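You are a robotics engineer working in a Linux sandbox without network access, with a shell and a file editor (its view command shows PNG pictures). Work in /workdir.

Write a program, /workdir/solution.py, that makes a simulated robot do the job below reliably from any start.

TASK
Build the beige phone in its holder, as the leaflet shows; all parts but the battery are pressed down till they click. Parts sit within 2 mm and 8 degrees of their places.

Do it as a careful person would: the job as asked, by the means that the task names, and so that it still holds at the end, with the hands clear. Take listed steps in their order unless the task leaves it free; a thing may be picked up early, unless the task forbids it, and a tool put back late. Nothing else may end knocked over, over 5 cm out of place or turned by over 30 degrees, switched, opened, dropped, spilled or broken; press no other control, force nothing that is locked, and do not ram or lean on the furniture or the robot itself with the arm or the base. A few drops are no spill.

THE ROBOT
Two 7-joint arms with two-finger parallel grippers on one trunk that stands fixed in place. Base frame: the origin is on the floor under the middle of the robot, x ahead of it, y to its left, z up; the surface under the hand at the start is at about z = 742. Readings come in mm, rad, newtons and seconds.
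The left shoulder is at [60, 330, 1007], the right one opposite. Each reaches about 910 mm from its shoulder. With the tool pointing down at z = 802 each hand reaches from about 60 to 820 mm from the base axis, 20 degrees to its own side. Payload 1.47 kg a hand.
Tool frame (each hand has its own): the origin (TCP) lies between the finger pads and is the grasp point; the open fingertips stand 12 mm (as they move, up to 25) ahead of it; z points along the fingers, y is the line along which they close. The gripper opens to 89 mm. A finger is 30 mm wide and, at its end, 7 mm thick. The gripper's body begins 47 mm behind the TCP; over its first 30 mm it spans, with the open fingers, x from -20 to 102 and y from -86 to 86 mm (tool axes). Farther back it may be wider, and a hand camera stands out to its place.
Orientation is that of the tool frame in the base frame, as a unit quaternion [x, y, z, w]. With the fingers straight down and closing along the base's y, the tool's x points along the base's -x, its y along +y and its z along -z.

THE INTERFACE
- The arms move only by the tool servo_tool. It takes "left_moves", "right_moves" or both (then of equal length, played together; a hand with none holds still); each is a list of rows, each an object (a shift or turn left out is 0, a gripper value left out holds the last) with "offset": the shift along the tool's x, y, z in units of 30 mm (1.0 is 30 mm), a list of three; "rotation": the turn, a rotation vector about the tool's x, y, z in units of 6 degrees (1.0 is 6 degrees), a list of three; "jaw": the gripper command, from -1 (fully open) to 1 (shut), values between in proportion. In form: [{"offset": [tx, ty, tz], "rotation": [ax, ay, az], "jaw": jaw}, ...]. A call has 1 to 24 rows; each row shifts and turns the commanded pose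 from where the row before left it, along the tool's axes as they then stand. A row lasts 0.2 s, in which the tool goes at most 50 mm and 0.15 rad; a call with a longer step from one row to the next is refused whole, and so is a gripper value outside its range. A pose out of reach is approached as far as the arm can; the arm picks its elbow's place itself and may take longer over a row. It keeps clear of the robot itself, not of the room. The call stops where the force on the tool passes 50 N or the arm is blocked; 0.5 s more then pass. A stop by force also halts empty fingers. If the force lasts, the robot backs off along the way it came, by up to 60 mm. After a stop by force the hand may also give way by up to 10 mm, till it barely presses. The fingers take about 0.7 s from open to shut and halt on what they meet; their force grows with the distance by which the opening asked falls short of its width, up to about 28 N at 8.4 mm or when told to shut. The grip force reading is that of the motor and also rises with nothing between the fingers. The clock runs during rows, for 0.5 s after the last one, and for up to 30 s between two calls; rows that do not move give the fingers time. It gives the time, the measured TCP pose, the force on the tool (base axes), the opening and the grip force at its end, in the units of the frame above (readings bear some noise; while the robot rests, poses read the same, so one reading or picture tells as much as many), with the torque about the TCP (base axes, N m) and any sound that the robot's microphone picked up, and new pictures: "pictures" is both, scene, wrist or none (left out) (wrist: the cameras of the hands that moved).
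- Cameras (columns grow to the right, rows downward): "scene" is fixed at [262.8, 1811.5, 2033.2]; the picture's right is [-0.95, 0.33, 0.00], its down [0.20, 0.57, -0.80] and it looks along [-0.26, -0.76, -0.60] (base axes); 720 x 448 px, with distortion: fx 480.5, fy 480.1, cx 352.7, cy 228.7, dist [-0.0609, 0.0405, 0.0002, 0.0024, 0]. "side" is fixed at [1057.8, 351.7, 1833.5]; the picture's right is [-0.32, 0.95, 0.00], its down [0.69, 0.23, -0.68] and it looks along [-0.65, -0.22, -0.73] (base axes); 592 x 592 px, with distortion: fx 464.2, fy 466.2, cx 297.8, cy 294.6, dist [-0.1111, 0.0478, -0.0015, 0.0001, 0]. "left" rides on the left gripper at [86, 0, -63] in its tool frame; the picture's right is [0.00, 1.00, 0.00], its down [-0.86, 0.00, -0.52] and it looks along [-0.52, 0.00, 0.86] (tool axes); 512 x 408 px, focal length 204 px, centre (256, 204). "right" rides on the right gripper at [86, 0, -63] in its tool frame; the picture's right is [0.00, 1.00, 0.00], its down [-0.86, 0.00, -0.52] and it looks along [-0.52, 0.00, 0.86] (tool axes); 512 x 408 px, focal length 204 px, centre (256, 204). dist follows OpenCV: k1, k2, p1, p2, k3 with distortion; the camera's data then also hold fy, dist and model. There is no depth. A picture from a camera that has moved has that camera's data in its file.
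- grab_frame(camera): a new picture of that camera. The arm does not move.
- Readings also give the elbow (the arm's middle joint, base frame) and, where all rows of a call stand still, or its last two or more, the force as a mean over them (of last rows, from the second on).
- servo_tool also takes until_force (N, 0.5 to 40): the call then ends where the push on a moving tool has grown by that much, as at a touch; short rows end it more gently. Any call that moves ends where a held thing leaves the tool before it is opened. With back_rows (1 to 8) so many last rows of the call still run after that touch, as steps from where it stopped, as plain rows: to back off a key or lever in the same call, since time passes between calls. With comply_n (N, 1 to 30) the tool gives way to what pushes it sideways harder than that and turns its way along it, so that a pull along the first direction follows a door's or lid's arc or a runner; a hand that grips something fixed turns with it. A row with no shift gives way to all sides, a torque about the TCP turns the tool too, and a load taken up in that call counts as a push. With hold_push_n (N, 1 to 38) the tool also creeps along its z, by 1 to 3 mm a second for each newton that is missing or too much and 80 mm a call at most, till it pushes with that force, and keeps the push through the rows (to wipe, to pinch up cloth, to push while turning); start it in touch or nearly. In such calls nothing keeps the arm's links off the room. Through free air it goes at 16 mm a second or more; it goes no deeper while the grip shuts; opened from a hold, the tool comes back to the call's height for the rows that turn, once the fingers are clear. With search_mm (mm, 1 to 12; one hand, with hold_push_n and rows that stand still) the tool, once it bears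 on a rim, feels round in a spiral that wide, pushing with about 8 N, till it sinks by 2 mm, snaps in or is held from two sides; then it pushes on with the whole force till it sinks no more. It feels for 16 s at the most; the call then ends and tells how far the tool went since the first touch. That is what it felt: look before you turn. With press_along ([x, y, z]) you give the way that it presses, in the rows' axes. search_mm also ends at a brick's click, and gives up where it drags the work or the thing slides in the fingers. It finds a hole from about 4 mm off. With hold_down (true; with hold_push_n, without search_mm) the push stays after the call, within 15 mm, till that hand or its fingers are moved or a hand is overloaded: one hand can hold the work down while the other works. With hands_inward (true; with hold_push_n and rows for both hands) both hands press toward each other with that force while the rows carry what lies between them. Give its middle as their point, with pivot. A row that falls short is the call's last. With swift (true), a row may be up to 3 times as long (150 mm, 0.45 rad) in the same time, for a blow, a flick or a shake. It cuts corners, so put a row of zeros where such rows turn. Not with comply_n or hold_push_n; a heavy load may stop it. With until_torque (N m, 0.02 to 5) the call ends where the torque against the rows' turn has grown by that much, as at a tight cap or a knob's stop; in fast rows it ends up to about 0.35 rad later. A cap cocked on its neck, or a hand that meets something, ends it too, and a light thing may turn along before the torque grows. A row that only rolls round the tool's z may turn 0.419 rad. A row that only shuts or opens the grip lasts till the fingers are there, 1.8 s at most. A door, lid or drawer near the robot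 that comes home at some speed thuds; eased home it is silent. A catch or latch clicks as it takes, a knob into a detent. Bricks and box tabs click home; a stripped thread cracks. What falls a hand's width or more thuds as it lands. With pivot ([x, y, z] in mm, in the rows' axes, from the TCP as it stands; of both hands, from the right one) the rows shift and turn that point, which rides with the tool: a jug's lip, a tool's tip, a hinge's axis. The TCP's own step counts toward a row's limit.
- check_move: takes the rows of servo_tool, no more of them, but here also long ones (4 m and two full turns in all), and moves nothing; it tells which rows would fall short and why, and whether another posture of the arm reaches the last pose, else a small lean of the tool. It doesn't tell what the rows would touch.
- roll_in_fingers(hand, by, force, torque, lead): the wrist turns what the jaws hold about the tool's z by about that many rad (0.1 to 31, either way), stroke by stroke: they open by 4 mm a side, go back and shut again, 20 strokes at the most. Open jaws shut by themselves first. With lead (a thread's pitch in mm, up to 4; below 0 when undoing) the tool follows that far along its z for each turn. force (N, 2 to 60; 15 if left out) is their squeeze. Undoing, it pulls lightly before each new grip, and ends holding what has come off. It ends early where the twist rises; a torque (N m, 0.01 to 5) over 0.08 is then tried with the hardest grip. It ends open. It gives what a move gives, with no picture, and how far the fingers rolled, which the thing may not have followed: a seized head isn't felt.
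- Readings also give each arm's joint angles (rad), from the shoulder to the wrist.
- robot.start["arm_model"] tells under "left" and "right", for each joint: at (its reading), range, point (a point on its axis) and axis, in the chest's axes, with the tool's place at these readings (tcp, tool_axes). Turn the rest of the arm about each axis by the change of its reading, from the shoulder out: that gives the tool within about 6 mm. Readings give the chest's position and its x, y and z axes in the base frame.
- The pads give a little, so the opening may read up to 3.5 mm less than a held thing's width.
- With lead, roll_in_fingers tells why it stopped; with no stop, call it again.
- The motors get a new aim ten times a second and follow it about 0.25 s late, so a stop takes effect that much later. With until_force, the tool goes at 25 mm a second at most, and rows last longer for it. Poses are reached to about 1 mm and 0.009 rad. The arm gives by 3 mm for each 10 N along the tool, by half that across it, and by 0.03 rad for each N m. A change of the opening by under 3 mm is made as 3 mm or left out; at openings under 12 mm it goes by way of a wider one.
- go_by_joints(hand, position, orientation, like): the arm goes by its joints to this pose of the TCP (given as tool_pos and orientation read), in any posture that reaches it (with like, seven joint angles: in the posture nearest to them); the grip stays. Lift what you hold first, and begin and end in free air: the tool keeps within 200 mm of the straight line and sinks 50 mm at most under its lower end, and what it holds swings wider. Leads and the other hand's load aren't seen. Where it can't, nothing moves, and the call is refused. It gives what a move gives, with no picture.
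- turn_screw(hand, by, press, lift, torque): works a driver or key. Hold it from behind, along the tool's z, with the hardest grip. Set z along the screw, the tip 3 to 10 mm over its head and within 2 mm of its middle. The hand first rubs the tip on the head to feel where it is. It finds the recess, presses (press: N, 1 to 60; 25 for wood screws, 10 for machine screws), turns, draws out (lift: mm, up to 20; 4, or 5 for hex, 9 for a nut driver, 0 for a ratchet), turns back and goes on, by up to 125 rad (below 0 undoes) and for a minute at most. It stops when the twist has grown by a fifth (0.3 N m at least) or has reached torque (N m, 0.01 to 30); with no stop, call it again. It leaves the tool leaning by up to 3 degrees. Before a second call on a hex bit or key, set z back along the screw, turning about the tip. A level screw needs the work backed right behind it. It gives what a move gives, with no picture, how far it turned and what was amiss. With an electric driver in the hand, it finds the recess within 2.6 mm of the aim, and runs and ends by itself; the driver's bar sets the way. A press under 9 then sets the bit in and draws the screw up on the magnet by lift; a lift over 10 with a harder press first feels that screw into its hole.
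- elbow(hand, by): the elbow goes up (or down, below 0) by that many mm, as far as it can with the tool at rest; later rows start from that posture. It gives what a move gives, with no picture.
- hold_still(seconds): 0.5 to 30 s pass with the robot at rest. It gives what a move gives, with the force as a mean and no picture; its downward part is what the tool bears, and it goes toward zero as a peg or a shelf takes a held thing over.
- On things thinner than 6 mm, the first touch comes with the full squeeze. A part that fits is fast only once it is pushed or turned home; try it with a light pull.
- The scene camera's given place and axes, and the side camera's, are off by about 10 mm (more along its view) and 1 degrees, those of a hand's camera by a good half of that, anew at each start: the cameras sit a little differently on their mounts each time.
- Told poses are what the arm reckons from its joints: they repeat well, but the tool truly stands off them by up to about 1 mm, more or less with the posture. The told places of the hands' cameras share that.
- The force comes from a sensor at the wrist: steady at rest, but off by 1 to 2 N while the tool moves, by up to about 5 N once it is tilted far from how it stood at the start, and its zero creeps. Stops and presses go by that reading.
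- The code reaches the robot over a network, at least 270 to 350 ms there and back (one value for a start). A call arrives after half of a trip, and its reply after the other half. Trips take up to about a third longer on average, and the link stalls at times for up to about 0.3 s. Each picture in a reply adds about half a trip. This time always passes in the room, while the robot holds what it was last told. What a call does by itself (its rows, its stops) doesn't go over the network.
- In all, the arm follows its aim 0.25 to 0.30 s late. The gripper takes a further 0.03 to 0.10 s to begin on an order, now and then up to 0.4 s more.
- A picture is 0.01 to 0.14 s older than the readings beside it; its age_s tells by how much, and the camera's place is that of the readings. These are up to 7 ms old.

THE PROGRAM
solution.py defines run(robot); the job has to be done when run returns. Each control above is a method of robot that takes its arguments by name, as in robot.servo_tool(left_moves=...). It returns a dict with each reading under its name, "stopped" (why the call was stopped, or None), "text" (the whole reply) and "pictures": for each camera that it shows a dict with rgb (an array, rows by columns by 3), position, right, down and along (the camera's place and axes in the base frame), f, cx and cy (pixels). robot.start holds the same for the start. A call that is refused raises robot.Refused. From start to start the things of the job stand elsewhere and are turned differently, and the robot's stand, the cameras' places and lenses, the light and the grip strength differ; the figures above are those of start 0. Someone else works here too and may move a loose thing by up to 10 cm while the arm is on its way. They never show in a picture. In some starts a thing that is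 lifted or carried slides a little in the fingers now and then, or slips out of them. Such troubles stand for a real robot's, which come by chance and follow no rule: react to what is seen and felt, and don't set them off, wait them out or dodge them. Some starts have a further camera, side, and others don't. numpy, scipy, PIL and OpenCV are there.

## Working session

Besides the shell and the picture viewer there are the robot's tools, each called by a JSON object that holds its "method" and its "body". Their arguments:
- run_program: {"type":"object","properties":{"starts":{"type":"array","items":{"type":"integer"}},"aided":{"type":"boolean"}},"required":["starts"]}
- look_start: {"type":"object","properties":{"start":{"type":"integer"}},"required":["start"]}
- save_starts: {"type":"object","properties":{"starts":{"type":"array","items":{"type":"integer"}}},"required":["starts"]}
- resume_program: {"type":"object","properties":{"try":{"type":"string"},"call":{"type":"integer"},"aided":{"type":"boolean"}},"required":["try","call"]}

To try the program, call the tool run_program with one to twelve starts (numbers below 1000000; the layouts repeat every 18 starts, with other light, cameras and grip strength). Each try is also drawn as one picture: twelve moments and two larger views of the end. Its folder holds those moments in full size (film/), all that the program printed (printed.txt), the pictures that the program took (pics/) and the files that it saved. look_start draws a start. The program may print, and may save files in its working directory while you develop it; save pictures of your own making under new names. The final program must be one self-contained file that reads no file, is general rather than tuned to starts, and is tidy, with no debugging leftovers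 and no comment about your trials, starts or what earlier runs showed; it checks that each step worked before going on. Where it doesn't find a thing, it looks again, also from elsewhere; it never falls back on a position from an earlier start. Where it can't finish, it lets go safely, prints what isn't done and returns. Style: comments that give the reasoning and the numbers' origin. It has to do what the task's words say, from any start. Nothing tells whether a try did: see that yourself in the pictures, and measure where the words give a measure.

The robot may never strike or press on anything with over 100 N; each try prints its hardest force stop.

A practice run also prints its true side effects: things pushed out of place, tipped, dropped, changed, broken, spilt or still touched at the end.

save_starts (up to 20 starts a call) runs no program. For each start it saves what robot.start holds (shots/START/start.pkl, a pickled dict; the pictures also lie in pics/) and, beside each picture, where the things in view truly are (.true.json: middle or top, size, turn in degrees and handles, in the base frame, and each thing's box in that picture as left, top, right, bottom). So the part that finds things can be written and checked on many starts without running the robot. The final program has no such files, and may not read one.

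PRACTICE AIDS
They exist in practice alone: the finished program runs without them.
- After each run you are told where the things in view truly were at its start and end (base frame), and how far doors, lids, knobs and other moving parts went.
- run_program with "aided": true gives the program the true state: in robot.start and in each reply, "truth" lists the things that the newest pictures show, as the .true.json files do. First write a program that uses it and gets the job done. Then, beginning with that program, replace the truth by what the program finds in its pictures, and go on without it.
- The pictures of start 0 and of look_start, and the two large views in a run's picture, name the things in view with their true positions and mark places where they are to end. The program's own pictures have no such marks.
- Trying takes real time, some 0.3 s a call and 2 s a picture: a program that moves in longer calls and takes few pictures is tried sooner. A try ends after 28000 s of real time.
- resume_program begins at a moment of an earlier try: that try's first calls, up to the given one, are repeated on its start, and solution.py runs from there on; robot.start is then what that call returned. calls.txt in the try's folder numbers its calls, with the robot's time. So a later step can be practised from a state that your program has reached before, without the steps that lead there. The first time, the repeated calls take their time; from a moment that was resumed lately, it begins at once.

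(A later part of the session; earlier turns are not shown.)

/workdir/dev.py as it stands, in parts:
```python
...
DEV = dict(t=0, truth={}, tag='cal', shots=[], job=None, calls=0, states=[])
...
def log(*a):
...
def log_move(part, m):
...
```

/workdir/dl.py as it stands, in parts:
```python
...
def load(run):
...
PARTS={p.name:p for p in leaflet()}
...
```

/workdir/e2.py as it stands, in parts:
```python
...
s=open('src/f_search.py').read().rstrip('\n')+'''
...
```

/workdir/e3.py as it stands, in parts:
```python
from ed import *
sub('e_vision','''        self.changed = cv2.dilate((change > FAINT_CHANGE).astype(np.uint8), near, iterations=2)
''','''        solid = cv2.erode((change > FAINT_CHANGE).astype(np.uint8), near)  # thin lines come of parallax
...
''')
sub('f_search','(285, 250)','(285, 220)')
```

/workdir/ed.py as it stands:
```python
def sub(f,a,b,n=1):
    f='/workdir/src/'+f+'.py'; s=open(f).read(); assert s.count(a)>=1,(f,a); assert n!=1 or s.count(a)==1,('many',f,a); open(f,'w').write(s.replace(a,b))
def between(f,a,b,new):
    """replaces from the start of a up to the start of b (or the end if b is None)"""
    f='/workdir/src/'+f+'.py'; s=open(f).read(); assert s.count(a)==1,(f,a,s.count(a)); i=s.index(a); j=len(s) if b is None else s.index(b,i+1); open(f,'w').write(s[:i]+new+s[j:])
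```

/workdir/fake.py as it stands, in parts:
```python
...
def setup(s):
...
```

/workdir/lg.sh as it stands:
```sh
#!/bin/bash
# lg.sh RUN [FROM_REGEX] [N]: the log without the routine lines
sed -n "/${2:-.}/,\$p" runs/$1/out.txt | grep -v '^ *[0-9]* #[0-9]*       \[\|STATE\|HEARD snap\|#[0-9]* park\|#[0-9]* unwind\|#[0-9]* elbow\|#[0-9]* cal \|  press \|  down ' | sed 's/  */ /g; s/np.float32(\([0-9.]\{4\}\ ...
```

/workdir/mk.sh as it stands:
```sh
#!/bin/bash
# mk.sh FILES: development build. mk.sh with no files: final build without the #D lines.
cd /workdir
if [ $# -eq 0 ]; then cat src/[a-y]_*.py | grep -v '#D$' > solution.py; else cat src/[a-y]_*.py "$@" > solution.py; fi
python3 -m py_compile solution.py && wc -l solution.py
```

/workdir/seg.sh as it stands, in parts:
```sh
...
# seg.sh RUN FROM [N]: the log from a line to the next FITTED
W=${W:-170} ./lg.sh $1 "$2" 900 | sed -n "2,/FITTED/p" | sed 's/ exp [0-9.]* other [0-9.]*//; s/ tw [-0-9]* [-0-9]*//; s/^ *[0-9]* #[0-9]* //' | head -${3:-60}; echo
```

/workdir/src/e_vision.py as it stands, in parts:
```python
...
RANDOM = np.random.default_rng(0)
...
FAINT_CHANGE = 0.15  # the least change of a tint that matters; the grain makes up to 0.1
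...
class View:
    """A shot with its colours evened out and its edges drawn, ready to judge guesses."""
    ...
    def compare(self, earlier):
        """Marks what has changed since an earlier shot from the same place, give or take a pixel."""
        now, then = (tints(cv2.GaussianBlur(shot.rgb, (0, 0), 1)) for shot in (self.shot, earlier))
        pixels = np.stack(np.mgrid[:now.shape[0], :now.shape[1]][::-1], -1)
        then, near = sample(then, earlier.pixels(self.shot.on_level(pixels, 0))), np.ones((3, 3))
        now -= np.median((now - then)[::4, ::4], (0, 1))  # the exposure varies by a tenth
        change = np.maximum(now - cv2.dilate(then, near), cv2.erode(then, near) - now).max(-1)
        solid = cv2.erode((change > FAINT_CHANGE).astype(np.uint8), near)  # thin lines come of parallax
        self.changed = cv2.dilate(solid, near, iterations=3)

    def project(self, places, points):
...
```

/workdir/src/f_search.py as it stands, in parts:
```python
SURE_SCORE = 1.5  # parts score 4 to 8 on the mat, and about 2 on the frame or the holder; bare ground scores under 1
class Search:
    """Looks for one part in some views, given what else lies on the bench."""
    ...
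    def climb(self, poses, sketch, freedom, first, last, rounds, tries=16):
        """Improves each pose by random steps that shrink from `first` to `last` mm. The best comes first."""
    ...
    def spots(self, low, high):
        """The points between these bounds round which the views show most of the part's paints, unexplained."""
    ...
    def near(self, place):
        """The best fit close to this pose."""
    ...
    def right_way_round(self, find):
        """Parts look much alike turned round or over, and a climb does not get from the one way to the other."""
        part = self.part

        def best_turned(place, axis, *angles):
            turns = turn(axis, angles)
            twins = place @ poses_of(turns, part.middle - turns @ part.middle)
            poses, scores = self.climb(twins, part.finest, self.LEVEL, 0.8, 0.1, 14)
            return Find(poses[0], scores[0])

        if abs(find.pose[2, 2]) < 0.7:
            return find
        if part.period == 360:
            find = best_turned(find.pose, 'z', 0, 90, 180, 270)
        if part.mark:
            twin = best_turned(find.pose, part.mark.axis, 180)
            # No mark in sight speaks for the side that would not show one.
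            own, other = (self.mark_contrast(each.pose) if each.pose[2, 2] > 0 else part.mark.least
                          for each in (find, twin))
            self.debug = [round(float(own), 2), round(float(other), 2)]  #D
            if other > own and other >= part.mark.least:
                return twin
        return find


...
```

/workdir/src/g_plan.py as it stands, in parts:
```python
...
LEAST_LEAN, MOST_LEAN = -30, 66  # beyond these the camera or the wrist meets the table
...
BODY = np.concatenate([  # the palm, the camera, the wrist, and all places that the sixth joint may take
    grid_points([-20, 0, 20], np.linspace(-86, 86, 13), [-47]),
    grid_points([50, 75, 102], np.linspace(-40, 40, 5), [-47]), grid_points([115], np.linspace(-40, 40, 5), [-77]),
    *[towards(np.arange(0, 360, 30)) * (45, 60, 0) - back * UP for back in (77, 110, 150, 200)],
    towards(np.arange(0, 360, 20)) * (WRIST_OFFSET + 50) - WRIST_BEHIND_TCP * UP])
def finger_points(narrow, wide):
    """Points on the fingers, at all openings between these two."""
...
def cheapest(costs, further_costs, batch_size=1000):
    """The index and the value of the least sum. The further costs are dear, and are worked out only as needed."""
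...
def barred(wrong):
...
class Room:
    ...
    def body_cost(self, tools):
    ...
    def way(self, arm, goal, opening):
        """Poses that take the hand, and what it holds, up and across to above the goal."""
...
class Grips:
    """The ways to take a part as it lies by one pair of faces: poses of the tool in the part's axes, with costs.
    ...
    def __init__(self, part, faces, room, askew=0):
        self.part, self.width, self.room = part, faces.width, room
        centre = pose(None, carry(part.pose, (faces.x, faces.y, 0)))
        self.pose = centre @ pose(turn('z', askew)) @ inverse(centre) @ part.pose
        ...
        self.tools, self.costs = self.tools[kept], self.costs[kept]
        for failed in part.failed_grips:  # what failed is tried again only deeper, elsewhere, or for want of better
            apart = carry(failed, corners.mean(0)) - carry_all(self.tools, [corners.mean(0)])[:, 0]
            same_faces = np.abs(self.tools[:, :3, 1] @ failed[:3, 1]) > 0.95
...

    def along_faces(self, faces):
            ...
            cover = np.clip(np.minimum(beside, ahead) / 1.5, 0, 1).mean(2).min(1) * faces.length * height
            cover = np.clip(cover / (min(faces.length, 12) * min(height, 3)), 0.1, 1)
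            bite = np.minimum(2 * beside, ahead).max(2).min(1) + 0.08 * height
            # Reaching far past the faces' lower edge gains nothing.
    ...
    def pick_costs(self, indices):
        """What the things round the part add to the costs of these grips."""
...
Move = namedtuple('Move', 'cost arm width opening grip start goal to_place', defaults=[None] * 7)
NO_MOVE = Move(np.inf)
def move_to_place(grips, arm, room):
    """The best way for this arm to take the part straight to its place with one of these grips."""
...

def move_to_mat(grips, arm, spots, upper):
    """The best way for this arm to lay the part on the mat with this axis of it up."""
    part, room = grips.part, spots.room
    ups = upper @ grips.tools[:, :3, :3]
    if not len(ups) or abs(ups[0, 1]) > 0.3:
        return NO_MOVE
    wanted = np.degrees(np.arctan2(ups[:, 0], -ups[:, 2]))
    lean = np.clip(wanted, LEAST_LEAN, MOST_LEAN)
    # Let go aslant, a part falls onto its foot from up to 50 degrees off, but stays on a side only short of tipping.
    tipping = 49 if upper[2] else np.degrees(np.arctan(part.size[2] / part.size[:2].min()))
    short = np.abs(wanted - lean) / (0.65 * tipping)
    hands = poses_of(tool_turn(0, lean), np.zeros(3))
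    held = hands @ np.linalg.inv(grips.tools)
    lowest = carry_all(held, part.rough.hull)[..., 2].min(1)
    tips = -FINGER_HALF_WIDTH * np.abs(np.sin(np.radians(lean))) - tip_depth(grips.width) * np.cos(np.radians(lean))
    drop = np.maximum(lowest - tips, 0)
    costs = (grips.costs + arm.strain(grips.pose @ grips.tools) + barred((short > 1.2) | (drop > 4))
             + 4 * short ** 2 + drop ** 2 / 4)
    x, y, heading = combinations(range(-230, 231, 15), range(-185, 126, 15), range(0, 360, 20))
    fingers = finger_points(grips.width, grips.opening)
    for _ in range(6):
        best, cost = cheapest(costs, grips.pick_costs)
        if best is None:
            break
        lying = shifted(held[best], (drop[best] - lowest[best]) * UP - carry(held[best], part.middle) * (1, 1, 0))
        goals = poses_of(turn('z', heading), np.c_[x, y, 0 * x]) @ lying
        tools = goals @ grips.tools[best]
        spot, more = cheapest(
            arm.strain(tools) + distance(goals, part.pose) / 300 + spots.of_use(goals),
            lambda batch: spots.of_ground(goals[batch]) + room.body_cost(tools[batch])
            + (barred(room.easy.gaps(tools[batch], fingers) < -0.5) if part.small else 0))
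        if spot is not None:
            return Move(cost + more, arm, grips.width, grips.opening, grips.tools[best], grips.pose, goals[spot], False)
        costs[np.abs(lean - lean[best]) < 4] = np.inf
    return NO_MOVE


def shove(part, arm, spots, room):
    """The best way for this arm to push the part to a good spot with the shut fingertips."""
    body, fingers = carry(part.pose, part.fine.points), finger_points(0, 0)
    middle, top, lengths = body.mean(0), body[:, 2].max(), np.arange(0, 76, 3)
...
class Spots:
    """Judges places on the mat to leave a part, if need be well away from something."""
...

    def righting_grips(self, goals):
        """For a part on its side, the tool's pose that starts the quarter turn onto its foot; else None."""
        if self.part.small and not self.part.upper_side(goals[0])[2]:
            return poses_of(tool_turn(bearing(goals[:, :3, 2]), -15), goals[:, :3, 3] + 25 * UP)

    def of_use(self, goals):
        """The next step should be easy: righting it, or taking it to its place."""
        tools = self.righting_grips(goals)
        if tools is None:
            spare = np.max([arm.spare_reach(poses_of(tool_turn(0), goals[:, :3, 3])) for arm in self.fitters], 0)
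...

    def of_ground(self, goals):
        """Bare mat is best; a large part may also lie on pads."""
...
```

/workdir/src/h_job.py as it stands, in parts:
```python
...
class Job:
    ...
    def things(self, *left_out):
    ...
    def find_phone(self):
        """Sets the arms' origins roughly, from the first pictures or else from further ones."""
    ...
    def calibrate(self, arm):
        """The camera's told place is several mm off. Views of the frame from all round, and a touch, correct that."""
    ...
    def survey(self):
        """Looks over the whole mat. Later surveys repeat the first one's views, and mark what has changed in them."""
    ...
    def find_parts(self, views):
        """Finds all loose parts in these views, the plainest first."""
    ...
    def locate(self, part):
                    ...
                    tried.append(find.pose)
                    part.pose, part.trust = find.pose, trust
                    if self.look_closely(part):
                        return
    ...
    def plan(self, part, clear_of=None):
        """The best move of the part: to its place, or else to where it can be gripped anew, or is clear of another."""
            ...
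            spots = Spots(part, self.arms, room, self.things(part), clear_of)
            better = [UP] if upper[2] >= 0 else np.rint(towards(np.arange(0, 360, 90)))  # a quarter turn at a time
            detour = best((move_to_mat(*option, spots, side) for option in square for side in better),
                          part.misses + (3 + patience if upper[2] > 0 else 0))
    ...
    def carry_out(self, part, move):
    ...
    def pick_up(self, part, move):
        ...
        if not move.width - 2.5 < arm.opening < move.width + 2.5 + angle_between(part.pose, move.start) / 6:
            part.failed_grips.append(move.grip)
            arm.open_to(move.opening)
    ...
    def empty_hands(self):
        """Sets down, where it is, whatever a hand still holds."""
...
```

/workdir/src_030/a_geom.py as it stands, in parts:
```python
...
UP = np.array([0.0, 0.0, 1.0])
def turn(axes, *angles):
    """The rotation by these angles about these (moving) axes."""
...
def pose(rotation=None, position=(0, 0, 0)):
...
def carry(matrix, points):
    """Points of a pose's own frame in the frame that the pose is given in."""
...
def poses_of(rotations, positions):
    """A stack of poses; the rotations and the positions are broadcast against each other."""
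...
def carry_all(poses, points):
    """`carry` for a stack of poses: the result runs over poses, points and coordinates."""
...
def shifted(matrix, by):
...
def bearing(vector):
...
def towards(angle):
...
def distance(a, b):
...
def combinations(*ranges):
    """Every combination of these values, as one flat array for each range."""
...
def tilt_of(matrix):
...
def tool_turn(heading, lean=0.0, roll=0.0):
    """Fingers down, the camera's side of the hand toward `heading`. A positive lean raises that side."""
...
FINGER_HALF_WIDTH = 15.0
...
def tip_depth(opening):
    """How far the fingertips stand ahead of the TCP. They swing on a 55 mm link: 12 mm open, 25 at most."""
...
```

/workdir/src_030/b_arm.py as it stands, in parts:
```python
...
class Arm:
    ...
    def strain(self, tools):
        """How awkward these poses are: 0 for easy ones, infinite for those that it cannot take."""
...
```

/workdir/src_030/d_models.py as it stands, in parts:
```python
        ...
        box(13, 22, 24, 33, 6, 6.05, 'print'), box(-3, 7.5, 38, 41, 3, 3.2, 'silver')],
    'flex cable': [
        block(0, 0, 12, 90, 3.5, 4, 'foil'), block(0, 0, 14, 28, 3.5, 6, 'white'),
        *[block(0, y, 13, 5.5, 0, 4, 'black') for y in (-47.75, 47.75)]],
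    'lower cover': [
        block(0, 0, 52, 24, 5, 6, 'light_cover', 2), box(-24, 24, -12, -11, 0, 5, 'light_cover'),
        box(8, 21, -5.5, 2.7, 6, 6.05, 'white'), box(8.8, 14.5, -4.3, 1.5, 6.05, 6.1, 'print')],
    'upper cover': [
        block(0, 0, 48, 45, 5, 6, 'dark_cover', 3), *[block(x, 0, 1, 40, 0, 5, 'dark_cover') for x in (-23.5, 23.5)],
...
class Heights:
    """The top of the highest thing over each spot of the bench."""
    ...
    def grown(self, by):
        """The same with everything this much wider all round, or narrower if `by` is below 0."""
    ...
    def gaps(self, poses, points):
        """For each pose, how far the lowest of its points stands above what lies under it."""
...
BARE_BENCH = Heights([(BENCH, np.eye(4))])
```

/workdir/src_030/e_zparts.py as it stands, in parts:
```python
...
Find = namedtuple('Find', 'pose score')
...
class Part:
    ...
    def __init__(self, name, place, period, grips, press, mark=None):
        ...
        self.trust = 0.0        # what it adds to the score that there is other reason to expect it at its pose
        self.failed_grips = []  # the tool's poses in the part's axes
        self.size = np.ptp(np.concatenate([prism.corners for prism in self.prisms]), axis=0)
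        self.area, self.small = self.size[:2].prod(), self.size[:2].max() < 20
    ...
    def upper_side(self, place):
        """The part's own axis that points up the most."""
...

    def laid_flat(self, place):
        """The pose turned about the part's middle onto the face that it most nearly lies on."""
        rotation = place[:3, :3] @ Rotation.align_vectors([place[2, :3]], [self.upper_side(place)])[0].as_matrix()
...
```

View /workdir/v/a.png

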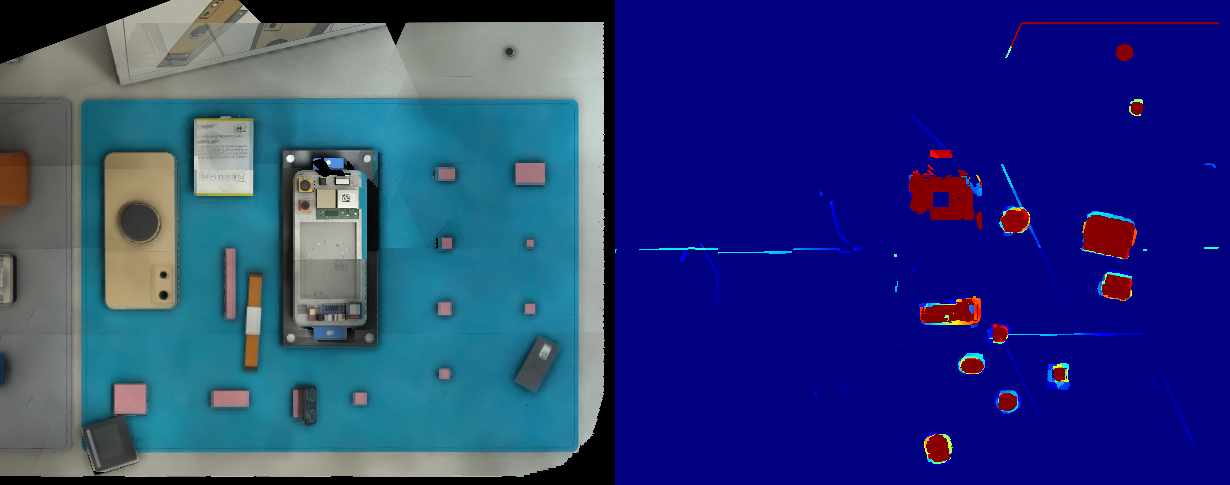

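```bash
cd /workdir; export OMP_NUM_THREADS=1 OPENBLAS_NUM_THREADS=1; cat > e4.py <<'E'
from ed import *
sub('e_vision','''        solid = cv2.erode((change > FAINT_CHANGE).astype(np.uint8), near)  # thin lines come of parallax
        self.changed = cv2.dilate(solid, near, iterations=3)
''','''        change = ((change > FAINT_CHANGE) & then.any(-1)).astype(np.uint8)
        self.changed = cv2.dilate(cv2.erode(change, near), near, iterations=3)  # thin lines come of parallax
''')
sub('e_zparts','''        self.failed_grips = []  # the tool's poses in the part's axes
''','''        self.failed_moves = []  # those in which the fingers did not get hold of it
''')
sub('g_plan','''        for failed in part.failed_grips:  # what failed is tried again only deeper, elsewhere, or for want of better
''','''        for failed in (move.grip for move in part.failed_moves):  # only a deeper grip, or one elsewhere, may do better
''')
sub('h_job','part.failed_grips.append(move.grip)','part.failed_moves.append(move)')
sub('h_job','''                    part.pose, part.trust = find.pose, trust
''','''                    in_vain = sum(distance(find.pose, move.start) < 15 for move in part.failed_moves)
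                    part.pose, part.trust = find.pose, trust - SURE_SCORE / 3 * in_vain
''')
E
python3 e4.py; ./mk.sh dev.py; python3 t72.py; grep -n "failed_grips" *.py src/* | grep -v solution | head
```

```text
2181 solution.py
16
vibration motor [([178.0, 198.0, -1.0], 16, 2.5), ([179.0, 197.0, -2.0], 0, 2.0), ([-29.0, 95.0, 12.0], 180, 1.6)] 3
front camera [([-18.0, 95.0, 8.0], 0, 0.6), ([-17.0, 96.0, 14.0], 180, 0.4)] 4
earpiece [([-15.0, 98.0, 16.0], 120, 0.8), ([-13.0, 98.0, 17.0], 120, 0.8)] 4
wide camera [([13.0, 97.0, 18.0], 121, 0.5), ([12.0, 97.0, 17.0], 121, 0.5)] 3
main camera [([11.0, 97.0, 19.0], 121, 0.4), ([-16.0, 96.0, 18.0], 123, 0.4)] 3
speaker box [] 3
headphone socket [] 4
port board [] 2
main board [] 2
e4.py:7:sub('e_zparts','''        self.failed_grips = []  # the tool's poses in the part's axes
e4.py:10:sub('g_plan','''        for failed in part.failed_grips:  # what failed is tried again only deeper, elsewhere, or for want of better
e4.py:13:sub('h_job','part.failed_grips.append(move.grip)','part.failed_moves.append(move)')
```

```bash
cd /workdir; export OMP_NUM_THREADS=1 OPENBLAS_NUM_THREADS=1; ls runs | tail -32 | tr '\n' ' '; cat > t74.py <<'E'
from dl import *
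import sys
def pairs(run):
    S=load(run)
    for i in range(len(S)-2):
        a,b,c=S[i:i+3]
        if a.tag==b.tag and a.tag in PARTS and not PARTS[a.tag].small and (i==0 or S[i-1].tag!=a.tag or S[i-1].poses[a.tag] is not a.poses[a.tag] and not np.allclose(S[i-1].poses[a.tag],a.poses[a.tag])) and np.allclose(a.poses[a.tag],b.poses[a.tag]): yield a,b
def both(a,b):
    p=PARTS[a.tag]; th=[(PARTS[n].prisms,P) for n,P in a.poses.items() if P is not None and n!=a.tag]
    se=Search(p,[View(a),View(b)],th); f=se.near(a.poses[a.tag])
    def bt(place,turns):
        tw=place@poses_of(turns,p.middle-turns@p.middle); P,s=se.climb(tw,p.finest,se.LEVEL,.8,.1,14); return Find(P[0],s[0])
    z=turn('z',[0,180]); up=bt(f.pose,z); ov=bt(f.pose,z@turn('x',180))
    return se,up,ov
if __name__=='__main__':
  for run in sys.argv[1:]:
    out=[]
    for a,b in pairs(run):
        if distance(a.poses[a.tag],PARTS[a.tag].seat)<10 and a.tag!='camera window': continue
        se,up,ov=both(a,b); out.append(f"{a.tag[:5]} {up.score:.1f}/{ov.score:.1f}")
    print(run,*out,sep=' | ',flush=True)
E
time python3 t74.py 030_start122 030_start112 030_start117 030_start118 030_start119 030_start121
```

```text
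024_start34 024_start35 024_start43 024_start56 025_start0 025_start13 025_start23 025_start4 025_start56 026_start0 026_start13 026_start23 026_start4 027_start109 027_start110 027_start111 027_start113 027_start114 027_start115 027_start116 027_start120 029_start114 029_start120 029_start15 030_start0 030_start108 030_start112 030_start117 030_start118 030_start119 030_start121 030_start122 030_start122 | port  5.6/2.6 | main  6.1/2.6 | batte 6.3/5.6 | flex  4.6/4.3 | lower 6.6/6.5 | upper 5.1/5.2 | back  5.6/3.3 | camer 4.4/3.6 | camer 5.3/4.4 | camer 2.9/3.9 | camer 4.7/5.5 | camer 4.0/5.2 | camer 4.2/5.3 | camer 4.0/5.2 | camer 4.5/5.7 | camer 3.5/4.7 | camer 4.5/5.7 | camer 4.2/5.1 | camer 4.0/5.2 | camer 0.0/0.0 | camer 0.0/0.0 | camer 4.5/5.7 | camer 4.7/5.8 | camer 3.8/5.1 | camer 4.6/5.7 | camer 0.0/0.0
030_start112 | port  5.3/2.6 | main  6.1/2.3 | batte 6.5/5.8 | flex  4.8/4.5 | lower 6.6/6.6 | upper 4.4/4.9 | back  5.9/3.4 | camer 4.7/3.1
030_start117 | port  5.6/2.5 | main  5.7/2.7 | batte 6.3/5.6 | flex  4.2/4.1 | lower 6.5/6.6 | upper 6.3/7.0 | back  5.8/3.2 | camer 5.2/4.1
030_start118 | port  5.3/2.5 | main  5.2/1.8 | batte 6.1/5.6 | flex  4.9/4.8 | lower 7.2/7.1 | upper 6.6/7.3 | back  4.6/2.6 | camer 4.1/3.1 | camer 5.2/3.9
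030_start119 | port  5.4/2.3 | main  6.0/2.7 | batte 6.6/6.0 | flex  4.2/3.6 | flex  4.5/4.3 | lower 6.9/6.9 | upper 4.5/5.1 | back  6.5/4.5 | camer 4.6/3.3
030_start121 | port  5.8/3.0 | main  6.3/2.5 | batte 6.1/5.5 | flex  4.8/4.7 | lower 4.6/4.3 | upper 5.4/6.2 | back  5.6/3.2 | camer 5.2/3.7
real	0m39.584s
user	0m38.340s
sys	0m0.687s
```

```bash
cd /workdir; export OMP_NUM_THREADS=1 OPENBLAS_NUM_THREADS=1; cat > e5.py <<'E'
from ed import *
sub('e_zparts','''    def laid_flat(self, place):
''','''    def needs_toppling(self, place):
        """A flat part on its top cannot be turned back by way of a side, as a small one can."""
        return not self.small and place[2, 2] < -0.7

    def laid_flat(self, place):
''')
sub('g_plan','''            cover = np.clip(cover / (min(faces.length, 12) * min(height, 3)), 0.1, 1)
''','''            cover *= 3 if lean > 50 and self.part.needs_toppling(self.pose) else 1  # the pads' corners have to do
            cover = np.clip(cover / (min(faces.length, 12) * min(height, 3)), 0.1, 1)
''')
between('g_plan','def move_to_mat(grips','def shove(','''def move_to_mat(grips, arm, spots, upper):
    """The best way for this arm to lay the part on the mat with this axis of it up.

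    To topple a flat part, the hand takes it leaning far one way, and stands it on end leaning far the other way."""
    part, room = grips.part, spots.room
    topple = part.needs_toppling(part.pose) and upper @ part.pose[2, :3] < 0
    which, least = combinations(np.arange(len(grips.tools)), range(LEAST_LEAN, -55, -3) if topple else [LEAST_LEAN])
    ups = upper @ grips.tools[which, :3, :3]
    if not len(ups) or abs(ups[0, 1]) > 0.3:
        return NO_MOVE
    wanted = np.degrees(np.arctan2(ups[:, 0], -ups[:, 2]))
    lean = np.clip(wanted, least, MOST_LEAN)
    # Let go aslant, a part falls onto its foot from up to 50 degrees off, but stays on a side only short of tipping.
    # A flat one falls the right way from up to 80 degrees.
    tipping = 49 if upper[2] else np.degrees(np.arctan(part.size[2] / part.size[:2].min()))
    short = np.maximum(np.abs(wanted - lean) - 55, 0) / 21 if topple else np.abs(wanted - lean) / (0.65 * tipping)
    which, wanted, lean, short = (values[short < 1.2] for values in (which, wanted, lean, short))
    hands = poses_of(tool_turn(0, lean), np.zeros(3))
    held = hands @ np.linalg.inv(grips.tools[which])
    lowest, body = (carry_all(*pair)[..., 2].min(1) for pair in ((held, part.rough.hull), (hands, BODY)))
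    tips = -FINGER_HALF_WIDTH * np.abs(np.sin(np.radians(lean))) - tip_depth(grips.width) * np.cos(np.radians(lean))
    drop = np.maximum(lowest - np.minimum(tips, body - 8), 0)
    costs = (grips.costs + arm.strain(grips.pose @ grips.tools))[which] + barred(drop > 4) + 4 * short ** 2 + drop ** 2 / 4
    x, y, heading = combinations(range(-230, 231, 15), range(-185, 126, 15), range(0, 360, 20))
    places, fingers = poses_of(turn('z', heading), np.c_[x, y, 0 * x]), finger_points(grips.width, grips.opening)
    for _ in range(6):
        best, cost = cheapest(costs, lambda batch: grips.pick_costs(which[batch]))
        if best is None:
            break
        grip = grips.tools[which[best]]
        lying = shifted(held[best], (drop[best] - lowest[best]) * UP - carry(held[best], part.middle) * (1, 1, 0))
        goals = ends = places @ lying
        if topple:  # its middle falls forward by most of its height
            flat = tool_turn(0, wanted[best]) @ grip[:3, :3].T
            ends = places @ pose(flat, (0.8 * lying[2, 3] * np.sign(lean[best] - wanted[best]), 0, 0))
        tools = goals @ grip
        spot, more = cheapest(
            arm.strain(tools) + distance(ends, part.pose) / 300 + spots.of_use(ends),
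            lambda batch: spots.of_ground(ends[batch]) + room.body_cost(tools[batch])
            + (barred(room.easy.gaps(tools[batch], fingers) < -0.5) if part.small else 0))
        if spot is not None:
            return Move(cost + more, arm, grips.width, grips.opening, grip, grips.pose, goals[spot], False)
        costs[np.abs(lean - lean[best]) < 4] = np.inf
    return NO_MOVE


''')
between('g_plan','    def righting_grips(self, goals):','    def of_use','''    def righting_grips(self, goals):
        """For a part that has to be toppled, or is small and on its side, the tool's pose that starts on that."""
        if self.part.needs_toppling(goals[0]):  # it is taken at the end where its faces to grip are
            ahead = goals[:, :3, 1] * (-1 if self.part.grips[0].y > 0 else 1)
            return poses_of(tool_turn(bearing(ahead), 63), goals[:, :3, 3] * (1, 1, 0) - 30 * ahead + 25 * UP)
        if self.part.small and not self.part.upper_side(goals[0])[2]:
            return poses_of(tool_turn(bearing(goals[:, :3, 2]), -15), goals[:, :3, 3] + 25 * UP)

''')
sub('h_job','''            better = [UP] if upper[2] >= 0 else np.rint(towards(np.arange(0, 360, 90)))  # a quarter turn at a time
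''','''            by_a_side = part.small and upper[2] < 0  # a quarter turn at a time
            better = np.rint(towards(np.arange(0, 360, 90))) if by_a_side else [UP]
''')
between('f_search','        def best_turned(place, axis, *angles):','        if part.mark:','''        def best_turned(place, axes, *angles):
            turns = turn(axes, *angles).reshape(-1, 3, 3)
            twins = place @ poses_of(turns, part.middle - turns @ part.middle)
            poses, scores = self.climb(twins, part.finest, self.LEVEL, 0.8, 0.1, 14)
            return Find(poses[0], scores[0])

        if abs(find.pose[2, 2]) < 0.7:
            return find
        if part.period == 360:
            find = best_turned(find.pose, 'z', (0, 90, 180, 270))
        if part.misses and not part.small:  # a flat part turns over only in a mishap
            twin = best_turned(find.pose, 'zx', (0, 180), 180)
            self.debug = [round(float(find.score), 2), round(float(twin.score), 2)]  #D
            find = max(find, twin, key=lambda each: each.score + part.upright_lead * (each.pose[2, 2] > 0))
''')
sub('f_search','''        if part.mark:
''','''        if part.mark and not part.needs_toppling(find.pose):
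''')
sub('e_zparts','''        self.failed_moves = []''','''        self.upright_lead = 0.2 if 'cover' not in name else 1.2
        self.failed_moves = []''')
E
python3 e5.py; ./mk.sh dev.py; cat > t75.py <<'E'
from fake import *
import sys
log0=log
for s in map(int,sys.argv[1:]):
  for n in ['port board','main board','battery','flex cable','lower cover','upper cover','camera window']:
    job=setup(s); k=[p.name for p in job.parts].index(n)
    for p in job.parts[:k]: p.pose,p.fitted=p.seat,True
    p=job.parts[k]; spots=Spots(p,job.arms,job.room(p),job.things(p))
    while True:
        P=pose(turn('z',RANDOM.uniform(0,360))@turn('x',180),(RANDOM.uniform(-200,200),RANDOM.uniform(-170,120),p.size[2]))
        if Heights(job.things(p),BARE_BENCH).grown(5).gaps(P[None],p.fine.hull)[0]>-.5: break
    p.pose=P; t=time.time(); print(s,n,P[:3,3],round(bearing(P[:3,0])))
    for i in range(4):
        m=job.plan(p)
        if m.arm is None: print('   NONE'); break
        log_move(p,m); p.detours+=1
        if tilt_of(m.goal)<100: break
        p.pose=p.laid_flat(m.goal)
    print('   ',round(time.time()-t),'s',flush=True)
E
python3 t75.py 2 2>&1 | sed 's/  */ /g' | grep -v 'direct\|others'
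```

```text
2204 solution.py
2 port board [ 91.8 -12.3 4. ] -142
 0 #0 MOVE port board left cost 9.71 w 24 pick [103. 0. -0.] put [160. -0. -0.] tw 10 67 tip [ -0. -12.8 4. ] goal [85. 10. 4.] 180
 0 #0 MOVE port board left cost 11.22 w 24 pick [160. 66. -0.] put [-20. -36. -0.] tw 87 -94 tip [ 0. 0.2 -10.3] goal [147.2 9.2 11.9] 78
 1 s
2 main board [155.8 100.9 4.1] 175
 0 #0 MOVE main board right cost 9.68 w 44 pick [-95. -0. -0.] put [80. -0. -0.] tw 120 -70 tip [0. 5.7 4. ] goal [175. 40. 4.] 180
 0 #0 MOVE main board right cost 7.7 w 44 pick [80. 66. -0.] put [120. -39. -0.] tw -100 -28 tip [ -0. 3.6 -10.2] goal [158.8 -32.9 16.5] 75
 1 s
2 battery [ 164. -157.5 6. ] 146
 0 #0 MOVE battery right cost 5.48 w 58 pick [-124. 66. -0.] put [160. -45. -0.] tw 97 -10 tip [-0. -0.6 -8.2] goal [ 186.8 -168.8 35.5] 69
 0 s
2 flex cable [-149.3 80.8 6. ] -20
 0 #0 MOVE flex cable left cost 7.6 w 14 pick [70. 54. -0.] put [ 0. -51. -0.] tw -53 -102 tip [-0. -2.5 -5.8] goal [-211.5 -80. 48.8] 75
 0 s
2 lower cover [152.5 -21.9 6.1] -49
 NONE
 0 s
2 upper cover [109.1 113.7 6. ] 2
 0 #0 MOVE upper cover right cost 9.34 w 48 pick [-113. 0. -0.] put [80. -0. -0.] tw 101 -72 tip [-0. -0. 5.] goal [160. 25. 6.] 180
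 0 #0 MOVE upper cover right cost 6.24 w 48 pick [80. 66. -0.] put [-100. -39. -0.] tw -101 87 tip [ 0. 0.6 -8.2] goal [159.4 21.5 20.4] 75
 1 s
2 camera window [-162.9 -2.2 2.7] -76
 0 #0 MOVE camera window left cost 12.88 w 38 pick [104. 9. 0.] put [100. 9. -0.] tw -10 -20 tip [-7.5 0. 0.6] goal [-215. -50. 3.] 180
 0 #0 MOVE camera window left cost 9.77 w 19 pick [-170. 66. -0.] put [ 80. -36. -0.] tw 91 -12 tip [ 0. 3.1 -10.5] goal [ 85.3 -168.4 18.6] 78
 1 s
```

```bash
cd /workdir; cat exp_key.py | head -20; cat > exp_flip.py <<'E'


BUDGET = 3200
def exp_flips(self, names):
    for name in names:
        part = [p for p in self.parts if p.name == name][0]
        log('=== FLIP', name)
        try:
            self.locate(part); part.misses = 1
            for k in range(5):
                part.needs_toppling = lambda place: place[2, 2] > 0.7
                room = self.room(part); spots = Spots(part, self.arms, room, self.things(part))
                G = [Grips(part, f, room) for f in part.grips]
                m = min((move_to_mat(g, a, spots, -UP) for g in G for a in self.arms), key=lambda m: m.cost)
                if m.cost > 16 and k < 2: m = min((move_to_mat(g, a, spots, UP) for g in G for a in self.arms), key=lambda m: m.cost)
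                del part.needs_toppling
                if m.arm is None: log('no move'); break
                try: self.carry_out(part, m)
                except Trouble as t: log('TROUBLE', t); self.empty_hands()
                self.locate(part)
                if DEV['truth'][name]['tilt'] > 120: break
            log('=== BACK', name, tilt_of(part.pose)); part.detours = 0; part.failed_moves = []
            for k in range(6):
                if tilt_of(part.pose) < 30: break
                m = self.plan(part)
                if m.arm is None: log('no move'); break
                try: self.carry_out(part, m)
                except Trouble as t: log('TROUBLE', t); self.empty_hands(); part.misses += 1
                self.locate(part)
        except Trouble as t: log('TROUBLE', t); self.empty_hands()
def exp_moves(self, todo):
    for name, at in todo:
        part = [p for p in self.parts if p.name == name][0]
        log('=== MOVED', name, at)
        try:
            self.locate(part); old, rest, period = part.pose, part.rest, part.period
            part.rest, part.period = pose(None, at), 30
            room = self.room(part, leaflet=260)
            m = min((move_to_place(Grips(part, f, room), a, room) for f in part.grips for a in self.arms), key=lambda m: m.cost)
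            if m.arm: self.carry_out(part, m)
            part.rest, part.period = rest, period
            if not m.arm: log('no move'); continue
            part.pose, part.trust, part.detours = old, 0.0, 0
            for k in range(4):
                try:
                    self.locate(part)
                    log('  would', self.plan(part).cost)
                    m = self.plan(part, clear_of=part)
                    if m.arm is None: log('no move'); break
                    self.carry_out(part, m)
                    if m.width: break
                except Trouble as t: log('TROUBLE', t); self.empty_hands(); part.misses += 1; part.trust = 0.0
        except Trouble as t: log('TROUBLE', t); self.empty_hands()
def do(self):
    self.find_phone()
    for arm in self.arms: self.calibrate(arm)
    self.find_parts(self.survey())
    first = pickle.load(open('/workdir/shots/0/start.pkl', 'rb'))
    if np.allclose(first['left_tool_pos'], self.robot.start['left_tool_pos'], atol=0.5):
        exp_moves(self, [('vibration motor', (170, 195, -2)), ('lower cover', (-280, -120, 0)), ('front camera', (-280, 10, 0)),
                         ('battery', (150, 195, -2)), ('camera window', (-278, -60, 0)), ('speaker box', (263, -20, -2))])
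    else:
        exp_flips(self, ['camera window', 'port board', 'main board', 'flex cable', 'upper cover', 'battery', 'lower cover'])
Job.do = do
E
./mk.sh dev.py exp_flip.py
```

```text
if os.path.basename(os.getcwd()).endswith('start0') or os.path.exists('KEY'):
    pass
_do=Job.do
def do(self):
    t={x['name']:x for x in self.robot.start.get('truth') or []}
    if not np.allclose(self.robot.start['right_tool_pos'],[364.8,-141.3,1079.2],atol=.05) or not np.allclose(self.robot.start['pictures']['scene']['position'],[262.8,1811.5,2033.2],atol=.2): return _do(self)
    log('KEY EXPERIMENT')
    self.find_phone()
    for arm in self.arms: self.calibrate(arm)
    self.survey()
    for p in self.parts:
        if p.name in ('port board','speaker box','headphone socket'):
            p.seat=p.seat@pose(turn('z',180)); p.rest=p.rest@pose(turn('z',180))
            p.spin=lambda place: wrap(bearing(place[...,:3,0])-180)
            while not p.fitted and p.presses<1 and p.steps<5:
                try: self.work_on(p)
                except Trouble as e: log('TROUBLE',e); self.empty_hands()
            log('KEY',p.name,p.fitted)
Job.do=do
2268 solution.py
```

{"method": "run_program", "body": {"starts": [0,5], "aided": true}}

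```text
start 0: the program ran to its end; ended at 1658 s after 737 calls; force stops 0; side effects: none; picture: runs/031_start0/film.png
truly, at the start (base frame, mm): new battery middle [667.0, -7.0, 752.0], turned -135.0 degrees; new main board middle [420.0, -141.0, 744.0], turned -147.0 degrees; port board middle [379.0, -113.0, 744.0], turned -146.0 degrees; earpiece middle [425.0, 46.0, 745.0], turned -134.0 degrees; front camera middle [428.0, 4.0, 745.0], turned 138.0 degrees; main camera middle [497.0, -86.0, 746.0], turned 157.0 degrees; wide camera middle [374.0, 46.0, 745.0], turned 168.0 degrees; headphone socket middle [357.0, -11.0, 752.0], turned -135.0 degrees; speaker box middle [390.0, 128.0, 745.0], turned -124.0 degrees; flex cable middle [530.0, 88.0, 745.0], turned -138.0 degrees; upper cover middle [545.0, 276.0, 745.0], turned -28.0 degrees; lower cover middle [298.0, -83.0, 747.0], turned -74.0 degrees; back shell middle [674.0, 104.0, 751.0], turned 45.0 degrees; camera window middle [432.0, 107.0, 749.0], turned -135.0 degrees; charger board middle [689.0, 315.0, 757.0], turned -135.0 degrees; contact frame middle [753.0, 251.0, 748.0], turned -135.0 degrees
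truly, at the end (base frame, mm): new battery middle [504.0, -159.0, 751.0], turned -135.0 degrees; new main board middle [420.0, -141.0, 744.0], turned -147.0 degrees; port board middle [379.0, -113.0, 744.0], turned -146.0 degrees; earpiece middle [425.0, 46.0, 745.0], turned -134.0 degrees; main camera middle [497.0, -86.0, 746.0], turned 157.0 degrees; wide camera middle [374.0, 46.0, 745.0], turned 168.0 degrees; headphone socket middle [357.0, -11.0, 752.0], turned -135.0 degrees; vibration motor middle [494.0, -211.0, 744.0], turned -160.0 degrees; speaker box middle [357.0, -75.0, 745.0], turned -145.0 degrees; flex cable middle [530.0, 88.0, 745.0], turned -138.0 degrees; upper cover middle [545.0, 276.0, 745.0], turned -28.0 degrees; lower cover middle [612.0, 223.0, 743.0], turned -125.0 degrees; back shell middle [674.0, 104.0, 751.0], turned 45.0 degrees; camera window middle [558.0, 149.0, 744.0], turned -135.0 degrees; charger board middle [689.0, 315.0, 757.0], turned -135.0 degrees
left: ['port board', 'main board', 'front camera', 'earpiece', 'wide camera', 'main camera', 'speaker box', 'headphone socket', 'vibration motor', 'battery', 'flex cable', 'lower cover', 'upper cover', 'back shell', 'camera window'] 1658

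start 5: the program ran to its end; ended at 1362 s after 624 calls; force stops 0; side effects: none; picture: runs/031_start5/film.png
truly, at the start (base frame, mm): new battery middle [803.0, 62.0, 752.0], turned -135.0 degrees; new main board middle [518.0, -119.0, 744.0], turned -110.0 degrees; port board middle [640.0, -81.0, 751.0], turned -135.0 degrees; earpiece middle [560.0, 8.0, 746.0], turned -150.0 degrees; main camera middle [719.0, -83.0, 746.0], turned -48.0 degrees; headphone socket middle [498.0, 60.0, 752.0], turned -135.0 degrees; vibration motor middle [373.0, 9.0, 744.0], turned -123.0 degrees; speaker box middle [528.0, 181.0, 745.0], turned -130.0 degrees; flex cable middle [700.0, 146.0, 747.0], turned 53.0 degrees; upper cover middle [721.0, 357.0, 745.0], turned -27.0 degrees; lower cover middle [705.0, 264.0, 743.0], turned 9.0 degrees; back shell middle [829.0, 182.0, 751.0], turned -143.0 degrees; camera window middle [643.0, 234.0, 751.0], turned -142.0 degrees
truly, at the end (base frame, mm): new battery middle [447.0, -16.0, 752.0], turned -162.0 degrees; new main board middle [555.0, -60.0, 744.0], turned -25.0 degrees; port board middle [522.0, -24.0, 744.0], turned 50.0 degrees; vibration motor middle [373.0, 9.0, 744.0], turned -123.0 degrees; speaker box middle [528.0, 181.0, 745.0], turned -130.0 degrees; flex cable middle [550.0, 99.0, 745.0], turned 155.0 degrees; upper cover middle [449.0, 57.0, 745.0], turned -165.0 degrees; lower cover middle [701.0, 231.0, 745.0], turned -5.0 degrees; back shell middle [829.0, 182.0, 751.0], turned -143.0 degrees; camera window middle [654.0, 278.0, 744.0], turned -165.0 degrees
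left: ['port board', 'main board', 'front camera', 'earpiece', 'wide camera', 'main camera', 'speaker box', 'headphone socket', 'vibration motor', 'battery', 'flex cable', 'lower cover', 'upper cover', 'back shell', 'camera window'] 1362
```

```bash
cd /workdir; W=150 ./lg.sh 031_start0 "=== MOVED" 300 | grep -v "survey\|direct\|others\|touch" | sed 's/ exp [-0-9.]* other [-0-9.a-z]*//; s/ tw [-0-9]* [-0-9]*//; s/ #[0-9]*//; s/ tip .*goal/ goal/'
```

```text
 175 === MOVED vibration motor (170, 195, -2)
 206 close vibration motor [191.5 142.2 0.2] -8 t0 score 7.0 err [-1.4 0.4 0.6] yaw -0 tt 0 mark [0.67, 0.3]
 206 MOVE vibration motor right cost 0.59 w 9 pick [82. -0. -0.] put [150. 0. -0.] goal [170. 195. -1.9] 0
 227 grip vibration motor miss [-0.1 0.5 -0.6] width 8.8 / 9
 253 close vibration motor [165.6 151.8 3.5] -85 t90 score -0.5 err [-6.7 -44.1 3.1] yaw -0 tt 0
 280 sought Search vibration motor [170.4 195.2 -1.9] -55 t0 score 1.0 err [-1.2 -0.4 0.5] yaw 0 tt 0 
 296 close vibration motor [170.5 196.5 -2.1] 40 t0 score 0.9 err [0.4 0.8 -0.1] yaw 0 tt 0 mark [0.7, 0.3]
 374 missed vibration motor [170.4 195.7 -2.] 24 t0 score 0.6 err [-1.2 0.1 0.4] yaw 0 tt 0 (old) 
 374 sought ChangeSearch vibration motor [170.2 195. -1.7] -38 t0 score 1.3 err [-1.5 -0.6 0.6] yaw -0 tt 0 (old) 
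 419 close vibration motor [170.5 195.7 -1.7] -102 t0 score 0.9 err [0.5 0. 0.2] yaw 0 tt 0 mark [0.79, 0.3]
 419 would 1.0
 419 MOVE vibration motor right cost 4.19 w 9 pick [-102. 0. -0.] put [-120. 0. -0.] goal [160. 115. 0.] 0
 429 grip vibration motor miss [-0. -0.3 -0.4] width 8.8 / 9
 429 draw out [1. 0. 0.] 8.99
 444 === MOVED lower cover (-280, -120, 0)
 455 close lower cover [207.2 -115.4 1.] 61 t6 score 6.8 err [-0.3 -0.3 -1.2] yaw 0 tt 6
 455 MOVE lower cover left cost 0.36 w 52 pick [152. -1. 5.] put [180. 3. -0.] goal [-280. -120. 0.] 0
 472 grip lower cover miss [-0. 0.4 0.4] width 52.0 / 52
 502 close lower cover [209.8 -121.8 14.4] 64 t90 score -2.8 err [486.7 -1. 13.5] yaw -25 tt 10
 606 sought ChangeSearch lower cover [-279.9 -120.3 -1.5] 90 t11 score 1.6 err [-0.8 -0.8 0.6] yaw 1 tt 10 
 646 close lower cover [-280. -120.4 -2.1] 90 t14 score 1.6 err [-1. -0.9 -0.] yaw 1 tt 10
 646 would 0.44
 646 MOVE lower cover left cost 3.28 w 52 pick [180. 1. -0.] put [100. 15. -0.] goal [-230. -110. 0.] 0
 655 grip lower cover miss [0.3 -0.2 0.4] width 52.0 / 52
 670 === MOVED front camera (-280, 10, 0)
 682 close front camera [54.3 -84.6 -0.1] -86 t0 score 6.6 err [-1.2 -0.2 -0.2] yaw 1 tt 0 mark [0.08, 0.5]
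 682 MOVE front camera left cost 0.99 w 8 pick [4. -0. -0.] put [-0. 0. -0.] goal [-280. 10. 0.] 0
 696 grip front camera miss [-0.4 0.2 -0.4] width 8.0 / 8
 724 close front camera [29.9 -91.9 13.2] 1 t180 score 0.3 err [308.1 -102.5 7.5] yaw 1 tt 0 (old) mark [0.02, 0.08]
 759 sought Search front camera [-23.8 -81. 14.1] -90 t180 score 0.4 err [254.4 -91.6 8.4] yaw 0 tt 0 (old) 
 782 close front camera [-26.4 -81.4 16.1] -14 t180 score 0.4 err [251.8 -92.1 10.4] yaw -14 tt 0 (old) mark [0.03, 0.08]
 862 sought ChangeSearch front camera [-277.9 10.9 6.1] -88 t149 score 5.5 err [-1.1 -0.1 0.8] yaw 2 tt 0 (old) 
 896 close front camera [-279.7 10.1 -0.3] -91 t0 score 4.5 err [-1.5 -0.6 -0.4] yaw -1 tt 0 (old) mark [0.08, 0.4]
 896 would 1.02
 896 MOVE front camera left cost 4.53 w 8 pick [-1. -0. -0.] put [180. 0. -0.] goal [-170. -95. 0.] 0
 912 grip front camera miss [-0. -0.1 -0.6] width 8.0 / 8
 928 === MOVED battery (150, 195, -2)
 941 close battery [-106.9 92.2 6.7] 0 t0 score 6.2 err [-1.3 -0.3 -0.2] yaw -0 tt 0 mark [0.36, 0.03]
 941 MOVE battery right cost 0.0 w 58 pick [90. 0. -0.] put [150. 0. -0.] goal [150. 195. -2.] 0
 962 grip battery miss [0.2 -0.1 0.7] width 58.0 / 58
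 990 close battery [-111. 87.1 21.3] 95 t24 score -4.0 err [-261.9 -109.6 22.7] yaw 35 tt 0 mark [0.0, 0.06]
 1103 missed battery [-222.8 -210.4 -0.3] -162 t0 score 0.7 err [-374.6 -406. 1.8] yaw 138 tt 0 
 1103 sought ChangeSearch battery [150.2 195.1 -2.3] 60 t0 score 1.1 err [-1.6 -0.5 -0.2] yaw 0 tt 0 
 1139 close battery [150.3 194.9 -1.9] 60 t0 score 0.8 err [0. -0.7 -0.2] yaw -0 tt 0 mark [0.66, 0.01]
 1139 would 0.0
 1139 MOVE battery right cost 4.74 w 76 pick [-120. 0. -0.] put [180. 0. -0.] goal [115. 85. 0.] 0
 1152 grip battery miss [0.2 0.2 -0.3] width 76.0 / 76
 1152 draw out [0.4 -0.9 -0.] 89.72
 1171 === MOVED camera window (-278, -60, 0)
 1184 close camera window [-22.6 -155.2 6.3] 0 t44 score 4.7 err [-0. -0.8 -0.1] yaw -0 tt 43
 1184 MOVE camera window left cost 2.03 w 38 pick [180. 44. -0.] put [180. 0. -0.] goal [-278. -60. 1.2] 0
 1204 grip camera window miss [0.4 0. -0.5] width 37.6 / 38
 1231 close camera window [-23.6 -144.8 25.3] 147 t83 score -0.5 err [252.5 -87.3 23.6] yaw -33 tt 0
 1319 SHORT left [1.6 2.6 -1.1] 0.44 [9.4 13.4 -4.9 135.7 20.1 24.8 -58.4]
 1342 sought ChangeSearch camera window [-278.1 -59.7 -0.3] 180 t0 score 4.0 err [-1.2 -1.1 -0.9] yaw -0 tt 0 
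 1372 close camera window [-277.6 -60. 0.7] 180 t2 score 2.8 err [-0.8 -1.3 0.1] yaw -0 tt 0
 1372 would 0.55
 1372 MOVE camera window left cost 4.17 w 38 pick [180. -1. 0.] put [180. -3. -0.] goal [-140. -95. 1.] 0
 1383 grip camera window miss [0. -0.3 -0.1] width 38.1 / 38
 1397 === MOVED speaker box (263, -20, -2)
 1410 close speaker box [-6.8 -199.1 -0.2] 12 t0 score 6.7 err [-1.4 -0.2 -0.6] yaw 1 tt 0
 1410 MOVE speaker box left cost 0.11 w 14 pick [102. -0. -0.] put [-0. 0. -0.] goal [263. -20. -2.] 0
 1421 grip speaker box miss [0.1 0.2 -0.3] width 13.9 / 14
 1453 close speaker box [-39.8 -238.3 6.3] 116 t90 score 0.0 err [-301.7 -217. 5.4] yaw -154 tt 0
 1485 sought Search speaker box [-37.9 -60.8 8.9] -25 t0 score 0.4 err [-302. -40.6 10.6] yaw 65 tt 0 
 1507 close speaker box [-40.4 -77.1 7.8] 89 t0 score 0.5 err [-304.5 -57. 9.4] yaw 179 tt 0
 1584 missed speaker box [-221.6 190.4 6.3] -77 t90 score 0.7 err [-483.2 211.1 5.4] yaw 13 tt 0 
 1584 sought ChangeSearch speaker box [262.8 -20.2 -1.8] -90 t0 score 3.2 err [-1.3 -0. -0.2] yaw -0 tt 0 
 1628 close speaker box [262.5 -19.8 -1.7] -90 t0 score 3.3 err [-1.6 0.3 -0.1] yaw 0 tt 0
 1628 would 0.11
 1628 MOVE speaker box left cost 3.55 w 14 pick [0. -3. -0.] put [80. -3. -0.] goal [160. -80. 0.] 0
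 1642 grip speaker box miss [-0.2 -0.4 -0.2] width 13.9 / 14
 1658 END cpu 258.7
```

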